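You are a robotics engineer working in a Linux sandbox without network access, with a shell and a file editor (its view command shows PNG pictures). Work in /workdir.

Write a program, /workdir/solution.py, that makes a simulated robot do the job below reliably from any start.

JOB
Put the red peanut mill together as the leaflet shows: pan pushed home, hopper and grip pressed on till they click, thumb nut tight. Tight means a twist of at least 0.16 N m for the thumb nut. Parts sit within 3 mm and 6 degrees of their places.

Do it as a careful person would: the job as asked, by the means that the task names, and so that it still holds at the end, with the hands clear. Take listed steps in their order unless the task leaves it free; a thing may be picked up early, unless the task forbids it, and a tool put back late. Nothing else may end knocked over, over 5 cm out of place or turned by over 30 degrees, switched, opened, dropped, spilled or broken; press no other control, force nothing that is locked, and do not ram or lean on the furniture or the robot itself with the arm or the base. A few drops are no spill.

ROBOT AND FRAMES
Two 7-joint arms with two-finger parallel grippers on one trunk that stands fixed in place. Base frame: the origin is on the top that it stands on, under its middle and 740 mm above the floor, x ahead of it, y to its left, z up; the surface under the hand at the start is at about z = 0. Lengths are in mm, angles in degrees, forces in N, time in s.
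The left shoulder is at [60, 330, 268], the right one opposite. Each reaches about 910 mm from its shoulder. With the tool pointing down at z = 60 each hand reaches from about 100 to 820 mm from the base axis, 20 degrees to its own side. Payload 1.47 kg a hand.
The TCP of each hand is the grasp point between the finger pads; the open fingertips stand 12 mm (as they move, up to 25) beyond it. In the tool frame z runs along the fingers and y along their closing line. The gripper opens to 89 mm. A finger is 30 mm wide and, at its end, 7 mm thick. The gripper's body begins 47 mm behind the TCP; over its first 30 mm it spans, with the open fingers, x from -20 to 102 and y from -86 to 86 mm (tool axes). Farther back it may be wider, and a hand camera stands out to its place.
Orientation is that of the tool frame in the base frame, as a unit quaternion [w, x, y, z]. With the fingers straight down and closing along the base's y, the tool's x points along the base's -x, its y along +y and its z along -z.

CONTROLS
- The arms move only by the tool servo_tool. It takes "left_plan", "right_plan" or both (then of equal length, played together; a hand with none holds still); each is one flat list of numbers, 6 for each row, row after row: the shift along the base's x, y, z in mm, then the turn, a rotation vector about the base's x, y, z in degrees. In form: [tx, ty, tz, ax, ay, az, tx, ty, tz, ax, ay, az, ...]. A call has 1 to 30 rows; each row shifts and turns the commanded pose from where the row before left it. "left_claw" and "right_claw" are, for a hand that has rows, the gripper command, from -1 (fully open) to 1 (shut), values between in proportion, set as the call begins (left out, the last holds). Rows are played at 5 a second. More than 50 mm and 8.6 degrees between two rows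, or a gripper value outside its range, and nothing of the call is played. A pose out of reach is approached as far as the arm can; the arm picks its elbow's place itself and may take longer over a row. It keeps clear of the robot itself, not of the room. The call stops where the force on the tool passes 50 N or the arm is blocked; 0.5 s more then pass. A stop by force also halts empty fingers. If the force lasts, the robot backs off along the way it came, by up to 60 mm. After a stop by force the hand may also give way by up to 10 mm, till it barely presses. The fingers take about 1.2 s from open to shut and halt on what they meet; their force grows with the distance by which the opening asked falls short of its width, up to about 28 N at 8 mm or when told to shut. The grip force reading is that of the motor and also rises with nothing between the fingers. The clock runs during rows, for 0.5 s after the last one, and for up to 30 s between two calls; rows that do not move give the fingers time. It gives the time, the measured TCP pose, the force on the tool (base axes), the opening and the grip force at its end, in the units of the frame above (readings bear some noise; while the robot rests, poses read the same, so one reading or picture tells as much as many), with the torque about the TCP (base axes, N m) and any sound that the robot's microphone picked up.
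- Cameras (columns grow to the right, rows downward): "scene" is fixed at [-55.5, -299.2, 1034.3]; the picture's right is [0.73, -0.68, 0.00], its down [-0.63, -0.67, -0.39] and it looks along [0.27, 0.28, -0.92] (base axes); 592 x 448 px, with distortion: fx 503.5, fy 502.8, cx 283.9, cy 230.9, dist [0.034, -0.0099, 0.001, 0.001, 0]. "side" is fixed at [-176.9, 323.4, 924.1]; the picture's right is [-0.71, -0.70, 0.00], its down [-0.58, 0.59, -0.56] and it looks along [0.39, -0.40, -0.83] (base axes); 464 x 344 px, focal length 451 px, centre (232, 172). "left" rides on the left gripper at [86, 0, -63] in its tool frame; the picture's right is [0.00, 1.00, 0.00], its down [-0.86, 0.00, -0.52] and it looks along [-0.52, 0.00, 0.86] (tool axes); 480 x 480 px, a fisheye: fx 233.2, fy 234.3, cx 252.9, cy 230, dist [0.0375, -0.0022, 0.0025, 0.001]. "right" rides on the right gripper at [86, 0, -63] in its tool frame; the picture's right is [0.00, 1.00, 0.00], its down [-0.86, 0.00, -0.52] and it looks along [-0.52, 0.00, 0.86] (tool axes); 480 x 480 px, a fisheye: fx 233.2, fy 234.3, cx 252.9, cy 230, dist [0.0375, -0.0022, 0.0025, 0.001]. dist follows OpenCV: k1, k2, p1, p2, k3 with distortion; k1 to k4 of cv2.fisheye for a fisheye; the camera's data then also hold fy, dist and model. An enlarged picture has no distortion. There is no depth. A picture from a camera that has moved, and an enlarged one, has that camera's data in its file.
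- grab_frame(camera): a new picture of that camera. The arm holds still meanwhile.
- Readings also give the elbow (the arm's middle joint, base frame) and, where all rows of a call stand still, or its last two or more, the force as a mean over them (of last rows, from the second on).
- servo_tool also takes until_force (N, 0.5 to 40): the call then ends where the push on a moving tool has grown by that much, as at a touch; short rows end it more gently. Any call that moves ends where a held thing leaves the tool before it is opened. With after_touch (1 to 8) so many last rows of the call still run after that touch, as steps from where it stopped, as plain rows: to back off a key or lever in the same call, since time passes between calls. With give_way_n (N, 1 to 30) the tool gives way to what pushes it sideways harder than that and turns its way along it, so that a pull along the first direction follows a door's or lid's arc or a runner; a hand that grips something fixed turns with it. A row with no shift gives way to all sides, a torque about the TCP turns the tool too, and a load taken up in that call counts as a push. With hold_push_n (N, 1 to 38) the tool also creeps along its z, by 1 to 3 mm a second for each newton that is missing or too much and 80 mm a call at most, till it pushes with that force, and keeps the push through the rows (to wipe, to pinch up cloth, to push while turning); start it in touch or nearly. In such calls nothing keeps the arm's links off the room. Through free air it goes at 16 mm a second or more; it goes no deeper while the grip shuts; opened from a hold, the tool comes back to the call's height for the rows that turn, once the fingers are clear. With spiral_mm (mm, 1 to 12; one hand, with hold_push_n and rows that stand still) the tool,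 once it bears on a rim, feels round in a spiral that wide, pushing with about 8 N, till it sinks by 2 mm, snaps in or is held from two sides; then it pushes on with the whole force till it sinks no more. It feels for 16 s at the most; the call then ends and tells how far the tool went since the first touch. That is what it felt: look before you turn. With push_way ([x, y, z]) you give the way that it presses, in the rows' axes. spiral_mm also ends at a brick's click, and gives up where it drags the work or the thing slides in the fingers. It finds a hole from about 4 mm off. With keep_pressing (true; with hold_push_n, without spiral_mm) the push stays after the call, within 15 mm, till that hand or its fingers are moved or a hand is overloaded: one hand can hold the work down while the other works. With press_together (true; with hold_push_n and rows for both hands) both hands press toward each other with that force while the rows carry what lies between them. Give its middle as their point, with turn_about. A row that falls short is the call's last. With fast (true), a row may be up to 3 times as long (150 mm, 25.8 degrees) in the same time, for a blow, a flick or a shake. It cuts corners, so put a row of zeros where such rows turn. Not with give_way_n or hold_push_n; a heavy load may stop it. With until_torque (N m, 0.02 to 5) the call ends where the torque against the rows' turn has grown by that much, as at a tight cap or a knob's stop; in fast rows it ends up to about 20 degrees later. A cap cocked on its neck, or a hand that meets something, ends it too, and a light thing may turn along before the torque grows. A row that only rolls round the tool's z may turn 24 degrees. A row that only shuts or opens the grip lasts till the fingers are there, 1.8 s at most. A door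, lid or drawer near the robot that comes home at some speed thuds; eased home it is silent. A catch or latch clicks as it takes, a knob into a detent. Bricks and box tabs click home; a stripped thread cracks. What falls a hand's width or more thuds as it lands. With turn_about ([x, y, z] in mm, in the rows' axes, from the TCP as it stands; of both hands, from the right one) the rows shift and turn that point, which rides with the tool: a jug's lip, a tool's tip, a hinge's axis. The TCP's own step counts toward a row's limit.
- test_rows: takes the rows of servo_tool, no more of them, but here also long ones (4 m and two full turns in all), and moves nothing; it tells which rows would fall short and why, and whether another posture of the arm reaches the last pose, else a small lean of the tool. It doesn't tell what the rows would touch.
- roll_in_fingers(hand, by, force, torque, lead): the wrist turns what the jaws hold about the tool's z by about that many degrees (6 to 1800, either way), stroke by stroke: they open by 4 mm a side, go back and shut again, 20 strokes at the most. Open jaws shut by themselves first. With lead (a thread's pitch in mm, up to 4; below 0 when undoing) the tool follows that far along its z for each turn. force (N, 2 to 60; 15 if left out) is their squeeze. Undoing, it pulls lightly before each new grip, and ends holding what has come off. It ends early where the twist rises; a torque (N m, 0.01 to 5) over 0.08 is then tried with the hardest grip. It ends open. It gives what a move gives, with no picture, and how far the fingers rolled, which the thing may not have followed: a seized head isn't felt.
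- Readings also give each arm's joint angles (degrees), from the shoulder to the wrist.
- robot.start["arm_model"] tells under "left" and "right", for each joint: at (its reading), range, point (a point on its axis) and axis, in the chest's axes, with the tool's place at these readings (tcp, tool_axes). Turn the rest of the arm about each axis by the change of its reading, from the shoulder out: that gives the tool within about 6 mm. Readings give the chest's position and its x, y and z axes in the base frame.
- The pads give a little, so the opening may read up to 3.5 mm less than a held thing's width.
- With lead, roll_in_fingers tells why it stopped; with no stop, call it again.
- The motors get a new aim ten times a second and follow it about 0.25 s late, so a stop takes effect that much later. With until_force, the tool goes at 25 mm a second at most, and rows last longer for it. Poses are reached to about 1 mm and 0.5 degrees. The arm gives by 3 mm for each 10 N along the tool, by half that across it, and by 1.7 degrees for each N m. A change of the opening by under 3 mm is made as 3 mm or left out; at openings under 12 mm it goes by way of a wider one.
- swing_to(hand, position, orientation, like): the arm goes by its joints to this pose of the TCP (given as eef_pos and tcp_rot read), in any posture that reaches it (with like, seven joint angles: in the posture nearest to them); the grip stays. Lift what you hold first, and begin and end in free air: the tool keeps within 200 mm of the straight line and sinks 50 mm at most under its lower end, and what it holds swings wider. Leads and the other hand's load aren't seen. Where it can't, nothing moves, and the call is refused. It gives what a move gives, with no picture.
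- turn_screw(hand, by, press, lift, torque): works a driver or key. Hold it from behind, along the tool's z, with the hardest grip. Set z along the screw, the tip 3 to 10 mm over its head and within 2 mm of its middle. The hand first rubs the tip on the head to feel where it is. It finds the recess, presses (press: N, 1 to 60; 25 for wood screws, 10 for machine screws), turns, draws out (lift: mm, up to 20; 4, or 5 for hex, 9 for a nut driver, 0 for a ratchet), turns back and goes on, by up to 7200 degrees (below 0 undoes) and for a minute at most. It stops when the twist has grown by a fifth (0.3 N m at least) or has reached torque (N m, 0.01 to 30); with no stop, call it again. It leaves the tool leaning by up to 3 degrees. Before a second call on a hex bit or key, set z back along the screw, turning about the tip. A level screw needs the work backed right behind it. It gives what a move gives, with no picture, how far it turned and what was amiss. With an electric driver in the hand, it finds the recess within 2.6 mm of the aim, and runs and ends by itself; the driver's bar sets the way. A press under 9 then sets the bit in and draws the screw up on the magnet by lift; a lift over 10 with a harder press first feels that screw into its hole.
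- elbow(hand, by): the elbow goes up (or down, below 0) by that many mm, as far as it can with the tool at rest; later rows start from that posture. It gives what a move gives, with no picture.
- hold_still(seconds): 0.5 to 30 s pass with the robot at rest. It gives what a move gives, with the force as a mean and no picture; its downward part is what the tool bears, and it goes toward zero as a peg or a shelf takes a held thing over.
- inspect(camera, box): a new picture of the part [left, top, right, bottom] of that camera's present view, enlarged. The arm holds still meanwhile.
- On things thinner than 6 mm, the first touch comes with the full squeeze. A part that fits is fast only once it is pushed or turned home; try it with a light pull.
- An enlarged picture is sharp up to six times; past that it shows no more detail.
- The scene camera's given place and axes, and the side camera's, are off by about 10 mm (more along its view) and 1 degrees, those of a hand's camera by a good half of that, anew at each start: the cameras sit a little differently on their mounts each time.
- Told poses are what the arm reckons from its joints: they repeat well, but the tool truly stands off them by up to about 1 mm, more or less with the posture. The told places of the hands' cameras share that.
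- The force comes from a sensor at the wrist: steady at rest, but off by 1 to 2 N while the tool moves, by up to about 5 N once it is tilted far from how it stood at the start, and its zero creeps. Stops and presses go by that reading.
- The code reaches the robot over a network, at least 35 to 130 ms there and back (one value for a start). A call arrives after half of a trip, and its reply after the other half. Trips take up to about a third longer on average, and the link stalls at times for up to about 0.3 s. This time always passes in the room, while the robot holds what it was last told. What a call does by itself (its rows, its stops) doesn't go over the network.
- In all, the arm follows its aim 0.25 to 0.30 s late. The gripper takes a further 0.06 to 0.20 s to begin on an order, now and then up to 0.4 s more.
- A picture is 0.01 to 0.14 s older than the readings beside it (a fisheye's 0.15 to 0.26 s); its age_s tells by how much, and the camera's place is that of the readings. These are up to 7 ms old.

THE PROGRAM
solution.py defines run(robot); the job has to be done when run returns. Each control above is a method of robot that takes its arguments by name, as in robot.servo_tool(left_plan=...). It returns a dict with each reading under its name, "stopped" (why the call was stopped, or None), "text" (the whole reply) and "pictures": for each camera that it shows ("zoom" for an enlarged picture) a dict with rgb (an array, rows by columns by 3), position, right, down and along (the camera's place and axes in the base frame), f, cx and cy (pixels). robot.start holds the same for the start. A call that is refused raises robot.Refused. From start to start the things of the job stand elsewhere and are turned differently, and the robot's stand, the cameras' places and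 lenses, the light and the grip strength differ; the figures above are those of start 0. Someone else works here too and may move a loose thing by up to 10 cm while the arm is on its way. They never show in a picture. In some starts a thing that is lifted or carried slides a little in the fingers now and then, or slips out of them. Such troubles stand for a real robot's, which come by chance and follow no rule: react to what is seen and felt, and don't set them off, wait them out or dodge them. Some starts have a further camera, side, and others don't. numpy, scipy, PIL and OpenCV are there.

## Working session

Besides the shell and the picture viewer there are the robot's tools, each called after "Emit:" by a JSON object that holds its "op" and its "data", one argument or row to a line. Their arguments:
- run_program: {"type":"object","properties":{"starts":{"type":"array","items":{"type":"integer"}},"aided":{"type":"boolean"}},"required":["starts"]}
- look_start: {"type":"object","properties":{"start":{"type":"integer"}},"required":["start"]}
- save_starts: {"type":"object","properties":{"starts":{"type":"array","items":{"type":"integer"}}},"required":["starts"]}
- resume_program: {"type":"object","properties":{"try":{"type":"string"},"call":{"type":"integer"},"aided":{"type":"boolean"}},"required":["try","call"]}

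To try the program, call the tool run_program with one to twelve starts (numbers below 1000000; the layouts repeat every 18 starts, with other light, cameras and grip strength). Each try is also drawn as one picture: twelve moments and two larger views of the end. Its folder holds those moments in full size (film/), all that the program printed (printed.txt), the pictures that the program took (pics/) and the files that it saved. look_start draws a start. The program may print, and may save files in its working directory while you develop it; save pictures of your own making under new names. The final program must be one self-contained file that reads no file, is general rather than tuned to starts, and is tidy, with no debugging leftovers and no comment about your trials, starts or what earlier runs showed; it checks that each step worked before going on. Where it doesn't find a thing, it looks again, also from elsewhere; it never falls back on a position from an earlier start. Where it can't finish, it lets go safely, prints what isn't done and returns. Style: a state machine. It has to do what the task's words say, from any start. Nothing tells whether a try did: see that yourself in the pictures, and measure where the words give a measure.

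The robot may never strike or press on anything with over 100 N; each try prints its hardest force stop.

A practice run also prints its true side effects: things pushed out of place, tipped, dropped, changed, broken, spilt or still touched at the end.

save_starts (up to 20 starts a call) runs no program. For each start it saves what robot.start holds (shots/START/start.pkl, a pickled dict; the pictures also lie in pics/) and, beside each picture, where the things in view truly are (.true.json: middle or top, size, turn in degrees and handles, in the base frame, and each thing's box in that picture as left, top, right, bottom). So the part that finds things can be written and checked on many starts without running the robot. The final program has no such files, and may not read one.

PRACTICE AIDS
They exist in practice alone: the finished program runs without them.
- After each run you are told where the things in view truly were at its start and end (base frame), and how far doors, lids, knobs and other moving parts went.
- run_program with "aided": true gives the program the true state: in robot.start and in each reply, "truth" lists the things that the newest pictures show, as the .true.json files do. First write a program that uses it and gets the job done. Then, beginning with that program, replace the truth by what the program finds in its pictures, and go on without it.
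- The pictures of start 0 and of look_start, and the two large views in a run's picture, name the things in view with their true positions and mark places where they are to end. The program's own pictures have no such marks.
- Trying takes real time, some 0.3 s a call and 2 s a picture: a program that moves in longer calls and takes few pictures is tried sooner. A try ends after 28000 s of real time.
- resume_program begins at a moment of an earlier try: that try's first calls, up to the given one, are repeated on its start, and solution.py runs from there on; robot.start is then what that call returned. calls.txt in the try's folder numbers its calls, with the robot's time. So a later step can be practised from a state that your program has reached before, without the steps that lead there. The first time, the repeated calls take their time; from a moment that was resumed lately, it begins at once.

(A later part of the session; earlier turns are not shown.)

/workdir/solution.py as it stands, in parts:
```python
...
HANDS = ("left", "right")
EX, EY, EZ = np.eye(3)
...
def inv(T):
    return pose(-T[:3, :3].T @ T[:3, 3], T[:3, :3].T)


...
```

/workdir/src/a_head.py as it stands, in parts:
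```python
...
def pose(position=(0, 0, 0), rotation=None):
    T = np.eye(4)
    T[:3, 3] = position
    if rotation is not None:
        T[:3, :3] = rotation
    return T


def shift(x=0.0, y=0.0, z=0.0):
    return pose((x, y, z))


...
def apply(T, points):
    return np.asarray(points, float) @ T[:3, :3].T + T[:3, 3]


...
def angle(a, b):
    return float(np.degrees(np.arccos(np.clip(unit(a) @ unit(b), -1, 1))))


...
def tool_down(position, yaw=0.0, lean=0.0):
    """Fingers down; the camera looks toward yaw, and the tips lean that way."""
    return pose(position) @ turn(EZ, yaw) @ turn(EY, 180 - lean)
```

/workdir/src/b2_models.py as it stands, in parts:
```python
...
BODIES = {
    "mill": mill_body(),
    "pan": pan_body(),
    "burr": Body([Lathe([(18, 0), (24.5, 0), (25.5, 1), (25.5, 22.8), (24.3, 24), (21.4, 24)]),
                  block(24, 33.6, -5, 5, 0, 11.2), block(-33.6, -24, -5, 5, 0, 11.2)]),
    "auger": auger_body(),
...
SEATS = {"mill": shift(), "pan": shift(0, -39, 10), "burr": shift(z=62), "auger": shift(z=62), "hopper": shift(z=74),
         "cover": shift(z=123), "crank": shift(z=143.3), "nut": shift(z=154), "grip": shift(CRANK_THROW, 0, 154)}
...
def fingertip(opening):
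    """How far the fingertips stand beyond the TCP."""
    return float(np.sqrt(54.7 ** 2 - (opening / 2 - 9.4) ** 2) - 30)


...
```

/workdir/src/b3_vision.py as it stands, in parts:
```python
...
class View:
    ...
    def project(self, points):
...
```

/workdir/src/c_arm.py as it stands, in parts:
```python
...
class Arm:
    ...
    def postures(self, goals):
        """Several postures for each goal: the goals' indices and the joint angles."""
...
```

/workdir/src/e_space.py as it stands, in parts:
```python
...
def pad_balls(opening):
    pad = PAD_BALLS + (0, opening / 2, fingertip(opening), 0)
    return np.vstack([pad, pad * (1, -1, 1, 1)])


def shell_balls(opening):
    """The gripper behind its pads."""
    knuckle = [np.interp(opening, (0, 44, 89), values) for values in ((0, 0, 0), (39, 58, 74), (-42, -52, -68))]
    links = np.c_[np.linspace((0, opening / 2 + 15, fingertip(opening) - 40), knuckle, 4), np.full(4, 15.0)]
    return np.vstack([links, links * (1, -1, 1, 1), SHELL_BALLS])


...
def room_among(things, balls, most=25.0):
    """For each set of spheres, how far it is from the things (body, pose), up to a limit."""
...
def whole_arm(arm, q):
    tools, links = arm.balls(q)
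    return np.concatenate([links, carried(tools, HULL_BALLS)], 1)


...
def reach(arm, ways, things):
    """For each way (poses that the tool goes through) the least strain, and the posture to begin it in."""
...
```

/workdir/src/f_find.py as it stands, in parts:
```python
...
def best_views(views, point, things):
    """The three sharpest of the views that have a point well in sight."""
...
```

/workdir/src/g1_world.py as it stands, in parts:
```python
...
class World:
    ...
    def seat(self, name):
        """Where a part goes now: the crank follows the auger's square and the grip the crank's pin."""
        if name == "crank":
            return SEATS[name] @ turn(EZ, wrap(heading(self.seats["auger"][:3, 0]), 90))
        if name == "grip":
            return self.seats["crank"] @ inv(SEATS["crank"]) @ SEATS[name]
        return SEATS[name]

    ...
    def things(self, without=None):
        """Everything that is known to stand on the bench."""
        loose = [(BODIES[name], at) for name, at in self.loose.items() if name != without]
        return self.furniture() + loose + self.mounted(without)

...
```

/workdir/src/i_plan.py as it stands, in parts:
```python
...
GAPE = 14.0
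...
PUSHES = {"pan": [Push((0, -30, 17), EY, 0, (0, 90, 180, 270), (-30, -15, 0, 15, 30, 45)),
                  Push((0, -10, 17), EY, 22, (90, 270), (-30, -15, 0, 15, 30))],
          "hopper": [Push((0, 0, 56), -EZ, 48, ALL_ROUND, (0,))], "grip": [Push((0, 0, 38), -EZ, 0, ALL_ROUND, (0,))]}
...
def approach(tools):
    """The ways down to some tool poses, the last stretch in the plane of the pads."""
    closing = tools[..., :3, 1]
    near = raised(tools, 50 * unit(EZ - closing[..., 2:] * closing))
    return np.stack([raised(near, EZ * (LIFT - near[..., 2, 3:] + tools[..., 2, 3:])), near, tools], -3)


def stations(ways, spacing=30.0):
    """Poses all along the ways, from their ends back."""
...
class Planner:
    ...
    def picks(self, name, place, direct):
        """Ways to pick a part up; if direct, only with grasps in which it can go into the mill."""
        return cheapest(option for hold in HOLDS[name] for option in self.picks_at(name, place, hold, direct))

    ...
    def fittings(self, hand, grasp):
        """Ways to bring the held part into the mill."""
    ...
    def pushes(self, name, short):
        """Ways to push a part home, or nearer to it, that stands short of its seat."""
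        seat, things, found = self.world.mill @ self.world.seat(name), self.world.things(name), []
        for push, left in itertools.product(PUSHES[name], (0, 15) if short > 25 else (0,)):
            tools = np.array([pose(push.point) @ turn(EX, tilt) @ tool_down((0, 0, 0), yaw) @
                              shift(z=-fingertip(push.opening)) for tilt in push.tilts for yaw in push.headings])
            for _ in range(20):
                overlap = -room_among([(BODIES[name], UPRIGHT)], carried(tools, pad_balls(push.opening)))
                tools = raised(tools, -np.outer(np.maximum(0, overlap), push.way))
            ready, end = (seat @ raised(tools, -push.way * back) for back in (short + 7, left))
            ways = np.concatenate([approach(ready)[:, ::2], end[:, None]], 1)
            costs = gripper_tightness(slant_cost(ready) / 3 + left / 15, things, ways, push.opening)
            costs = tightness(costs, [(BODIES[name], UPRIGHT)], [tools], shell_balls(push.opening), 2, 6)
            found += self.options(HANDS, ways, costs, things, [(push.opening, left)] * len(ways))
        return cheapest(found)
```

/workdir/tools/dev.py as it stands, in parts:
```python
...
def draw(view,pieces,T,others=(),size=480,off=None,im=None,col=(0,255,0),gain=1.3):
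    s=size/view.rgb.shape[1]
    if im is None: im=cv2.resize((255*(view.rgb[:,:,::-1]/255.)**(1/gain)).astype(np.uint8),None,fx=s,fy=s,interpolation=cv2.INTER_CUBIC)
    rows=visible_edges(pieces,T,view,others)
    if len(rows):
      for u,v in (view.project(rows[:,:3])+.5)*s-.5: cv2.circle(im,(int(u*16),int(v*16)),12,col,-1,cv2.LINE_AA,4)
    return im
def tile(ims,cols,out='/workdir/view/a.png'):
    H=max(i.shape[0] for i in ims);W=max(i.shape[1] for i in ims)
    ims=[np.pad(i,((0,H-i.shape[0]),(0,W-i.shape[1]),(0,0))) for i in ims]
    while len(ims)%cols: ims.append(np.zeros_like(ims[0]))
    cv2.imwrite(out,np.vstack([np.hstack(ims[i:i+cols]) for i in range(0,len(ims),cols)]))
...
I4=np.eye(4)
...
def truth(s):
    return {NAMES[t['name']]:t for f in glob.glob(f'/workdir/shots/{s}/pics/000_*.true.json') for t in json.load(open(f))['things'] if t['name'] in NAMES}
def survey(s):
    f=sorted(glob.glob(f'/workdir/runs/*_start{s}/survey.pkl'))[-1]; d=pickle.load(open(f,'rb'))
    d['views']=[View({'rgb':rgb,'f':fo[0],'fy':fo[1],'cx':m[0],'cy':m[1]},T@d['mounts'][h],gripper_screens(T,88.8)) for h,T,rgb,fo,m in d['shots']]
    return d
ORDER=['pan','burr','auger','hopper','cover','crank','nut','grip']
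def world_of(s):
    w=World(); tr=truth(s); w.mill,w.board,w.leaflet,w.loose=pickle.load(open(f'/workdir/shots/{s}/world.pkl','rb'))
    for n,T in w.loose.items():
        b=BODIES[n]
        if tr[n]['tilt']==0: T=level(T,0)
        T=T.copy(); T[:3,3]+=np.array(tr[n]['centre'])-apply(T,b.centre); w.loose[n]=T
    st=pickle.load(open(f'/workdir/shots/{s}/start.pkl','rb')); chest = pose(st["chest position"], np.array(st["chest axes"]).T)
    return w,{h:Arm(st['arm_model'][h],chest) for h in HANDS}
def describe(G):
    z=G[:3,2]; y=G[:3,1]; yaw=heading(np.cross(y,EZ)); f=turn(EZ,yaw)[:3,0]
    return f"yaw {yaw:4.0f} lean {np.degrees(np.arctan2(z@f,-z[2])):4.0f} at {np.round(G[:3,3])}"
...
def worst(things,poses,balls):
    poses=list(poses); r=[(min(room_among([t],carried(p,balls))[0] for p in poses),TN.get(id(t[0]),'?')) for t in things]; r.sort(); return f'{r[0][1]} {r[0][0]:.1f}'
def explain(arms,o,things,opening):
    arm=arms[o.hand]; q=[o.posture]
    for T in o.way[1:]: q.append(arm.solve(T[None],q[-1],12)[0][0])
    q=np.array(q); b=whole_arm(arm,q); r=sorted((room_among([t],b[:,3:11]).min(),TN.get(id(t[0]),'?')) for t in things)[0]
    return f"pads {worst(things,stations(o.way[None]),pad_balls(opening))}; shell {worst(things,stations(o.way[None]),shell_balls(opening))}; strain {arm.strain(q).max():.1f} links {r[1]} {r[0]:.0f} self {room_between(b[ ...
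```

```bash
cd /workdir && cat > /tmp/t.py <<'EOF'
exec(open('/workdir/tools/dev.py').read())
w,arms=world_of(12); P=Planner(arms,w); n='pan'
th=w.things(n); hold=HOLDS[n][1]
G=pose(hold.middle)@tool_down((0,0,0),270,0)@shift(z=7-fingertip(hold.width)); way=approach((w.loose[n]@G)[None])
a=arms['right']; i,q=a.postures(way[:,0]); print(q.round())
b=whole_arm(a,q); print(b[0,:11].round()); 
for k in range(len(q)): print([round(room_among(th,b[k:k+1,j:j+1])[0]) for j in range(3,11)])
EOF
python3 /tmp/t.py
```

```text
[[  93.    1.   -3.  126.  -16.   59.   -3.]
 [  96.    1.   -5.  126.  -16.   59.   -3.]
 [  -4.  -19.   90.  126.    6.   57.  -21.]
 [  93.    1.   -2.  126.  -16.   59.   -3.]
 [  93.    1.   -3.  126.  -16.   59.   -3.]
 [ 119.   34.  -39.   89. -172.  -66.  158.]]
[[  60. -330.  268.   80.]
 [  60. -329.  370.   72.]
 [  60. -327.  473.   68.]
 [  59. -274.  560.   85.]
 [  59. -185.  591.   62.]
 [  58. -121.  543.   54.]
 [  58.  -61.  499.   52.]
 [  57.   -5.  457.   52.]
 [  57.   47.  418.   58.]
 [  46.  122.  408.   48.]
 [  60.  117.  350.   46.]]
[25, 25, 25, -3, -25, -18, 25, 25]
[25, 25, 25, -3, -26, -18, 25, 25]
[25, 25, 21, -29, -51, -31, 25, 25]
[25, 25, 25, -3, -25, -18, 25, 25]
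[25, 25, 25, -3, -25, -18, 25, 25]
[9, -42, -64, -9, 25, 25, 25, 25]
```

```bash
cd /workdir && python3 - <<'EOF'
p='/workdir/src/i_plan.py'; s=open(p).read()
s=s.replace("(0, 15) if short > 25 else (0,)","(0, 15, 35)[:1 + (short > 25) + (short > 45)]")
open(p,'w').write(s)
EOF
cat > tools/t_plan.py <<'EOF'
exec(open('/workdir/tools/dev.py').read())
for s in map(int,sys.argv[1:]):
    w,arms=world_of(s); P=Planner(arms,w); line=f'{s:2d}'; notes=[]
    for n in ORDER:
        o=P.picks(n,w.loose[n],True)
        if o:
            f=P.fittings(o[0].hand,o[0].detail); short=0
            if f and n=='pan': short=-(inv(w.mill@w.seat(n))@f[0].detail[-1])[1,3].round()
            line+=f" {n[:3]} {o[0].hand[0]}{o[0].cost:4.1f}"+('' if f else '!')
            if n in PUSHES and not P.pushes(n,short): line+=' NOPUSH'
            if o[0].cost>5.5:
                notes.append(f"   {n} {describe(o[0].detail.pose)} sl {angle(o[0].way[-1][:3,2],-EZ):.0f} at {w.loose[n][:2,3].round()}\n     pick "+explain(arms,o[0],w.things(n),o[0].detail.width+GAPE)+'\n     fit  '+explain(arms,f[0],w.things(n),o[0].detail.width+GAPE))
        else:
            o=P.picks(n,w.loose[n],False); line+=f' {n[:3]} NONE'
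            notes.append(f"   {n:6s} NONE at {w.loose[n][:2,3].round()} "+(f"{o[0].hand[0]} {o[0].cost:4.1f} {describe(o[0].detail.pose)}" if o else 'NO PICK'))
        w.loose.pop(n); w.seats[n]=SEATS[n]
    print('\n'.join([line]+notes),flush=True)
EOF
export OMP_NUM_THREADS=1 OPENBLAS_NUM_THREADS=1; python3 tools/t_plan.py 0 1 2 3 4 5 6 7 8 > /tmp/a.txt & python3 tools/t_plan.py 9 10 11 12 13 14 15 16 17 > /tmp/b.txt; wait; cat /tmp/a.txt /tmp/b.txt
```

```text
 0 pan r 5.9 bur l 6.7 aug r 1.9 hop r 1.9 cov l 2.4 cra r 2.1 nut l 1.7 gri r 5.1
   pan yaw   90 lean  -15 at [-0.  4. 29.] sl 8 at [124. 156.]
     pick pads table 6.3; shell ? 25.0; strain 0.6 links stand 16 self 279 q [84, 26, -2, 115, 4, 46, -131]
     fit  pads mill 7.1; shell mill 3.9; strain 0.7 links mill 24 self 148 q [76, -1, -11, 151, 23, 37, -133]
   burr yaw   15 lean  -45 at [ 5.  1. 40.] sl 45 at [  91. -144.]
     pick pads table 15.8; shell ? 25.0; strain 1.0 links ? 25 self 310 q [70, 43, 3, 91, 25, 83, -151]
     fit  pads mill 4.4; shell mill 14.8; strain 2.2 links ? 25 self 243 q [79, 35, -18, 94, -1, 96, 164]
 1 pan r 2.6 bur r 4.1 aug r16.2 hop l 1.5 cov l 2.4 cra r 2.5 nut l 1.7 gri r 3.6
   auger yaw   15 lean   75 at [-20.  -5.  82.] sl 21 at [ 293. -259.]
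     pick pads table 2.1; shell ? 25.0; strain 6.3 links ? 25 self 54 q [-22, 8, -20, 159, -130, -30, 11]
     fit  pads mill 13.1; shell ? 25.0; strain 1.0 links ? 25 self 287 q [29, 31, -1, 110, 59, 96, 34]
 2 pan r 3.3 bur r 4.3 aug r 1.2 hop l 2.2 cov l 2.6 cra r 2.8 nut r 2.3 gri l 5.6
   grip yaw   15 lean   75 at [-19.  -5.  32.] sl 17 at [ 302. -332.]
     pick pads table 2.9; shell board 18.7; strain 1.0 links ? 25 self 312 q [78, 48, -7, 86, -1, 31, 92]
     fit  pads crank 12.3; shell nut 11.3; strain 0.9 links ? 25 self 289 q [27, 28, 0, 106, 56, 101, 38]
 3 pan r 3.4 bur r 4.8 aug r 1.3 hop l 1.4 cov l 2.2 cra r 2.6 nut l 3.1 gri r 3.5
 4 pan r 3.4 bur l 4.3 aug r 1.0 hop l 1.9 cov l 2.4 cra l 2.6 nut l 1.7 gri l 4.5
 5 pan l 3.5 bur r 3.9 aug l 1.6 hop l 1.2 cov r 2.4 cra r 4.2 nut r 1.8 gri l 5.4
 6 pan l 2.7 bur r 4.4 aug r 1.2 hop r 1.3 cov l 2.7 cra r 2.6 nut r 1.8 gri l 5.1
 7 pan r 7.3 bur r 3.9 aug r 1.3 hop l 1.3 cov l 2.2 cra r 3.4 nut l 1.7 gri l 5.2
   pan yaw   90 lean    0 at [-0. 31. 26.] sl 8 at [127.  63.]
     pick pads board 6.4; shell stand 2.3; strain 0.5 links ? 25 self 179 q [85, 7, -6, 147, -16, 24, -58]
     fit  pads mill 6.8; shell mill 5.0; strain 2.2 links ? 25 self 91 q [68, -9, -12, 162, -4, 26, -121]
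 8 pan l 3.9 bur r 3.4 aug r 1.0 hop l 1.3 cov l 2.2 cra r 2.1 nut NONE gri r 4.0
   nut    NONE at [211. 353.] r  3.3 yaw  -15 lean   60 at [-13.   4.  26.]
 9 pan r 2.7 bur l 3.7 aug r 5.6 hop l 1.2 cov l 2.5 cra r 2.8 nut l16.7 gri r 3.5
   auger yaw  -15 lean   90 at [-22.   6.  76.] sl 27 at [ 292. -291.]
     pick pads table 2.7; shell table 19.7; strain 0.4 links ? 25 self 128 q [5, 0, -15, 153, 1, 54, -92]
     fit  pads mill 13.2; shell mill 12.0; strain 1.7 links ? 25 self 242 q [29, 29, -7, 128, 90, 94, 23]
   nut yaw -165 lean    0 at [ 0.  0. 27.] sl 0 at [252. 431.]
     pick pads table 3.0; shell ? 25.0; strain 7.8 links ? 25 self 70 q [89, -14, -107, 152, 150, -27, -155]
     fit  pads crank 12.2; shell ? 25.0; strain 0.1 links ? 25 self 217 q [51, -16, -8, 139, -3, 57, -6]
10 pan r 3.2 bur r 3.2 aug r10.2 hop l 1.5 cov l 2.6 cra l 2.8 nut l 1.7 gri r 3.9
   auger yaw  -30 lean   90 at [-20.  12.  76.] sl 31 at [ 193. -311.]
     pick pads table 2.4; shell table 17.1; strain 3.0 links ? 25 self 40 q [-3, -14, -21, 168, -9, 56, -88]
     fit  pads mill 13.2; shell mill 16.6; strain 1.2 links ? 25 self 222 q [26, 28, -7, 129, 69, 102, 20]
11 pan l 2.2 bur r 3.2 aug l 1.3 hop l 1.6 cov r 2.9 cra l 3.8 nut r 2.0 gri r 3.1
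12 pan l15.3 bur r 3.3 aug r 4.0 hop l 1.4 cov l 2.7 cra r 3.4 nut l 1.8 gri r 4.7
   pan yaw   90 lean  -15 at [ -0. -24.  42.] sl 25 at [126.  91.]
     pick pads stand 21.5; shell stand 19.4; strain 6.5 links ? 25 self 63 q [19, -26, 55, 165, -127, -12, 126]
     fit  pads mill 15.3; shell mill 11.9; strain 0.6 links ? 25 self 246 q [77, 15, -3, 128, 23, 43, -120]
13 pan r 3.2 bur r 4.3 aug r 1.0 hop l 1.3 cov l 2.2 cra l 2.9 nut r 3.5 gri r 4.4
14 pan l 5.5 bur r 4.1 aug l 1.4 hop l 1.2 cov l 2.2 cra r 3.1 nut r 1.8 gri r 6.3
   grip yaw   15 lean   15 at [-16.  -4.  41.] sl 65 at [  72. -206.]
     pick pads table 3.0; shell table 13.4; strain 1.8 links ? 25 self 35 q [139, 17, 5, 154, -27, 73, 159]
     fit  pads crank 16.3; shell ? 25.0; strain 0.1 links ? 25 self 286 q [51, 8, -8, 111, 12, 73, 40]
15 pan l 5.3 bur r 4.3 aug l 1.4 hop l 2.0 cov l 2.3 cra l 2.5 nut NONE gri r 6.2
   nut    NONE at [493. 320.] l  2.0 yaw  165 lean  -45 at [-9.  2. 29.]
   grip yaw    0 lean   90 at [-21.   0.  27.] sl 15 at [ 474. -252.]
     pick pads table 5.8; shell ? 25.0; strain 1.1 links ? 25 self 136 q [26, 6, -13, 154, 42, 8, -57]
     fit  pads crank 15.5; shell ? 25.0; strain 1.1 links ? 25 self 258 q [18, 28, -2, 119, 66, 105, 29]
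16 pan r 2.5 bur r 3.6 aug NONE hop l 1.5 cov r 3.1 cra NONE nut l 1.8 gri r 3.5
   auger  NONE at [ 169. -210.] l  2.5 yaw  180 lean -105 at [-19.   0.  71.]
   crank  NONE at [ 395. -181.] NO PICK
17 pan l 2.5 bur r 3.9 aug r 1.0 hop r 1.4 cov l 2.8 cra l 2.4 nut r 1.8 gri l 4.5
```

```bash
cd /workdir && cat > /tmp/t.py <<'EOF'
exec(open('/workdir/tools/dev.py').read())
w,arms=world_of(16); P=Planner(arms,w); n='crank'
print(truth(16)['crank']); print(w.loose[n]); print(inv(w.board)@w.loose[n])
th=w.things(n)
for hold in HOLDS[n]:
  for yaw in hold.headings[::3] if len(hold.headings)>2 else hold.headings:
        G=pose(hold.middle)@tool_down((0,0,0),yaw,0)@shift(z=3-fingertip(hold.width)); way=approach((w.loose[n]@G)[None])
        print(hold.middle,yaw,worst(th,[way[:,-1]],pad_balls(hold.width)),'|',worst(th,stations(way),pad_balls(hold.width+14)),'|',worst(th,stations(way),shell_balls(hold.width+14)),[reach(arms[h],way,th)[0].round(1) for h in HANDS])
d=survey(16); p=apply(w.loose[n],BODIES[n].centre); vs=best_views(d['views'],p,[])
ims=[]
for v in vs[:2]:
    im=draw(v,[(BODIES[n],I4)],w.loose[n],size=v.rgb.shape[1]*4); im=draw(v,[(BODIES['fittings'],I4)],w.board,size=v.rgb.shape[1]*4,im=im,col=(0,255,255)); u=(v.project(p)[0]*4).astype(int); ims.append(im[max(0,u[1]-220):u[1]+220,max(0,u[0]-220):u[0]+220])
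tile(ims,2)
EOF
python3 /tmp/t.py
```

```text
{'name': 'crank', 'centre': [422.0, -160.0, 25.0], 'size': [100.0, 29.0, 26.0], 'yaw': -145.0, 'tilt': 26, 'foot_top_z': [6.0, 44.0], 'box': [45, 135, 94, 192]}
[[   0.82   -0.56   -0.14  394.51]
 [   0.57    0.82    0.04 -180.74]
 [   0.09   -0.11    0.99    8.82]
 [   0.      0.      0.      1.  ]]
[[ -0.6   -0.8   -0.03 209.49]
 [  0.8   -0.59  -0.14  67.13]
 [  0.09  -0.11   0.99   8.82]
 [  0.     0.     0.     1.  ]]
(0, 0, 5) 0 board -1.4 | fittings -6.8 | fittings 16.4 [array([0.7]), array([inf])]
(0, 0, 5) 45 board -1.0 | board -0.9 | fittings 20.4 [array([0.6]), array([1.1])]
(0, 0, 5) 90 board -1.3 | fittings -4.2 | ? 25.0 [array([0.6]), array([0.9])]
(0, 0, 5) 135 fittings -1.4 | fittings -6.0 | fittings 20.1 [array([0.6]), array([0.8])]
(0, 0, 5) 180 board -1.4 | fittings -6.8 | fittings 16.4 [array([0.7]), array([0.8])]
(0, 0, 5) 225 board -1.0 | board -0.9 | fittings 20.4 [array([0.8]), array([0.8])]
(0, 0, 5) 270 board -1.3 | fittings -4.2 | ? 25.0 [array([inf]), array([0.9])]
(0, 0, 5) 315 fittings -1.4 | fittings -6.0 | fittings 20.1 [array([0.8]), array([1.])]
(35, 0, 5) 0 fittings -1.5 | fittings -5.9 | fittings 21.3 [array([0.7]), array([inf])]
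(35, 0, 5) 180 fittings -1.5 | fittings -5.9 | fittings 21.3 [array([0.7]), array([0.4])]
```

View /workdir/view/a.png

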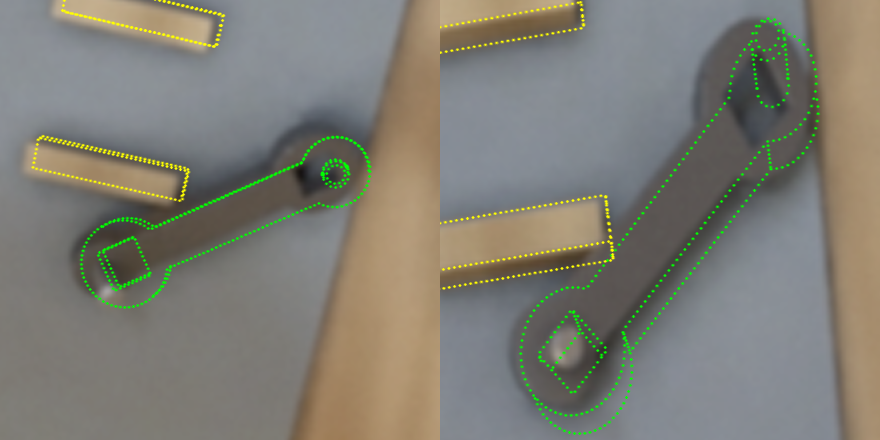

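```bash
cd /workdir && tail -25 runs/014_start0/printed.txt | cut -c1-200; grep -n "roll" runs/011_start0/printed.txt | cut -c1-330; head -5 runs/022_start2/calls.txt | cut -c1-200; tail -2 runs/022_start2/calls.txt | cut -c1-200; grep -n -A12 "nut" runs/011_start0/printed.txt | tail -32 | cut -c1-200
```

```text
 after [0.55 0.58] [-0.8   0.08  1.44] [ 0.23  0.94 -0.  ]
[-0.1  -0.39 -6.67] 527.2 [262.7, -98.3, 226.2] F [-0.4, 0.4, 0.4] M [-0.06, -0.07, 0.01] w 0.0 22.7
[ 0.1  -0.49 -5.67] 528.0 [262.5, -98.4, 225.2] F [-0.5, 0.3, 0.6] M [-0.07, -0.08, 0.01] w 0.0 22.9
[-0.1  -0.29 -4.47] 528.7 [262.7, -98.2, 224.0] F [-0.5, 0.2, 0.5] M [-0.03, -0.09, 0.01] w 0.0 22.4
[ 1.    0.51 -3.47] 529.5 [261.6, -97.4, 223.0] F [0.0, 0.2, 0.3] M [-0.04, -0.02, 0.01] w 0.0 22.4
[-0.   -0.39 -2.07] 530.3 [262.6, -98.3, 221.6] F [-0.5, 0.2, 0.5] M [-0.04, -0.09, 0.01] w 0.0 22.5
[ 0.1  -0.49 -2.07] 531.1 [262.5, -98.4, 221.6] F [-0.5, 0.2, 0.5] M [-0.05, -0.09, 0.02] w 0.0 22.5
[-0.    0.01 -1.27] 532.0 [262.6, -97.9, 220.8] F [-0.7, -0.2, 2.0] M [-0.04, -0.1, 0.01] w 0.0 22.4
[-0.    0.11 -0.97] 532.8 [262.6, -97.8, 220.5] F [-0.7, 0.4, 2.7] M [-0.06, -0.08, 0.01] w 0.0 22.2
[-0.2   0.31 -0.67] 533.5 [262.8, -97.6, 220.2] F [-0.8, -0.2, 4.4] M [-0.05, -0.07, 0.01] w 0.0 22.8
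[-0.4   0.51 -0.37] 534.3 [263.0, -97.4, 219.9] F [-1.3, -1.1, 6.3] M [-0.06, -0.05, 0.01] w 0.0 22.6
[-0.4   0.41  0.03] 535.1 [263.0, -97.5, 219.5] F [-0.9, -0.8, 7.8] M [-0.05, -0.04, 0.0] w 0.0 22.6
[-0.4   0.51  0.13] 536.0 [263.0, -97.4, 219.4] F [-0.8, -0.8, 8.0] M [-0.04, -0.03, 0.01] w 0.0 23.1
[-0.6   0.71  0.43] 536.8 [263.2, -97.2, 219.1] F [-1.0, -0.6, 9.3] M [-0.05, -0.01, 0.0] w 0.0 22.9
[-0.9   1.21  0.73] 537.6 [263.5, -96.7, 218.8] F [-1.5, -1.6, 11.3] M [-0.08, 0.01, 0.01] w 0.0 22.5
[-1.1   1.21  1.03] 538.4 [263.7, -96.7, 218.5] F [-2.1, -3.1, 13.6] M [-0.13, 0.06, 0.01] w 0.0 22.6
[-0.9   1.21  1.13] 539.1 [263.5, -96.7, 218.4] F [-1.6, -0.9, 13.0] M [-0.09, 0.01, 0.01] w 0.0 22.1
   > servo_tool ['heard: snap']
[-0.9   0.81  1.83] 539.9 [263.5, -97.1, 217.7] F [-2.8, -4.5, 15.1] M [-0.13, 0.01, 0.03] w 0.0 22.7
  mill 0.5724511097873602 [-0.74 -0.5   0.29]
  mill 0.560691669949807 [-1.07  1.03 -0.44]
 after [0.5  0.56] [-0.77  0.14  0.41] [-0.07  0.97  0.  ]
  mill 0.5325647940507113 [-1.01 -0.49  0.41]
  mill 0.4995727076559514 [-0.81  1.05 -0.14]
 after [0.25 0.12] [-0.62 -0.12  0.13] [-1.27  0.44  0.15]
37:   > roll_in_fingers ['fingers rolled: 930.0', 'strokes: 6']
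38:roll [ 0.14 -0.18  6.32] 355.2 [264.8, -20.4, 195.8] F [-0.2, 0.7, 0.1] M [-0.11, -0.03, 0.02] w 40.4 0.1
39:   > roll_in_fingers ['fingers rolled: 900.0', 'strokes: 6']
40:roll [-0.41  0.35  3.72] 416.4 [264.2, -20.3, 193.2] F [-0.2, 0.9, 0.0] M [-0.14, -0.02, 0.02] w 39.6 0.0
41:   > roll_in_fingers ['fingers rolled: 310.0', 'strokes: 4', 'stopped: the twist at the wrist rose to the torque asked for']
42:roll [-0.29  0.06  2.02] 452.5 [264.1, -20.6, 191.5] F [-0.7, 0.9, -0.2] M [-0.16, -0.1, 0.02] w 39.6 0.0
43:   > roll_in_fingers ['fingers rolled: 1.0', 'strokes: 2', 'stopped: the twist at the wrist rose to the torque asked for']
44:roll [-0.11  0.11  1.92] 464.7 [264.2, -20.4, 191.4] F [-0.4, 0.9, -0.2] M [-0.16, -0.06, 0.01] w 39.6 0.0
1 1.8 s swing_to
2 3.6 s swing_to
3 4.9 s swing_to
4 6.9 s swing_to
5 8.6 s swing_to
112 174.7 s hold_still
113 174.8 s inspect
22:nut at 277.3 [380.2, 114.2, 37.1] F [-0.9, 0.6, 0.5] M [-0.11, -0.12, 0.02] w 47.2 0.1
23-shut 278.8 [380.1, 114.2, 37.2] F [-1.0, 0.6, 0.6] M [-0.13, -0.13, 0.02] w 26.4 28.3
24-lifted 281.0 [380.0, 114.1, 189.7] F [-0.8, 0.6, -0.7] M [-0.11, -0.12, 0.01] w 26.4 28.1
25-  anchor left 0.43 [-0.73 -0.09 -0.17] [-0.05 -0.09 -0.31]
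26-  anchor right 0.49 [-0.3   0.37  0.29] [ 0.05 -0.06  0.24]
27-  in hand [0.62] [ 0.53 -0.34  0.92] [ 0.16  0.05 -0.  ]
28-  in hand [0.] [0. 0. 0.] [0. 0. 0.]
29-  in hand [0.62] [ 0.53 -0.34  0.92] [ 0.16  0.05 -0.  ]
30-  anchor left 0.43 [-0.41  0.14 -0.65] [-0.05 -0.11 -0.43]
31-  anchor right 0.5 [-0.3   0.36  0.28] [ 0.05 -0.09  0.23]
32-  in hand [0.65] [-0.28  0.36  0.24] [-0.02  0.13  0.  ]
33-  in hand [0.] [0. 0. 0.] [0. 0. 0.]
34-  in hand [0.65] [-0.28  0.36  0.24] [-0.02  0.13  0.  ]
```

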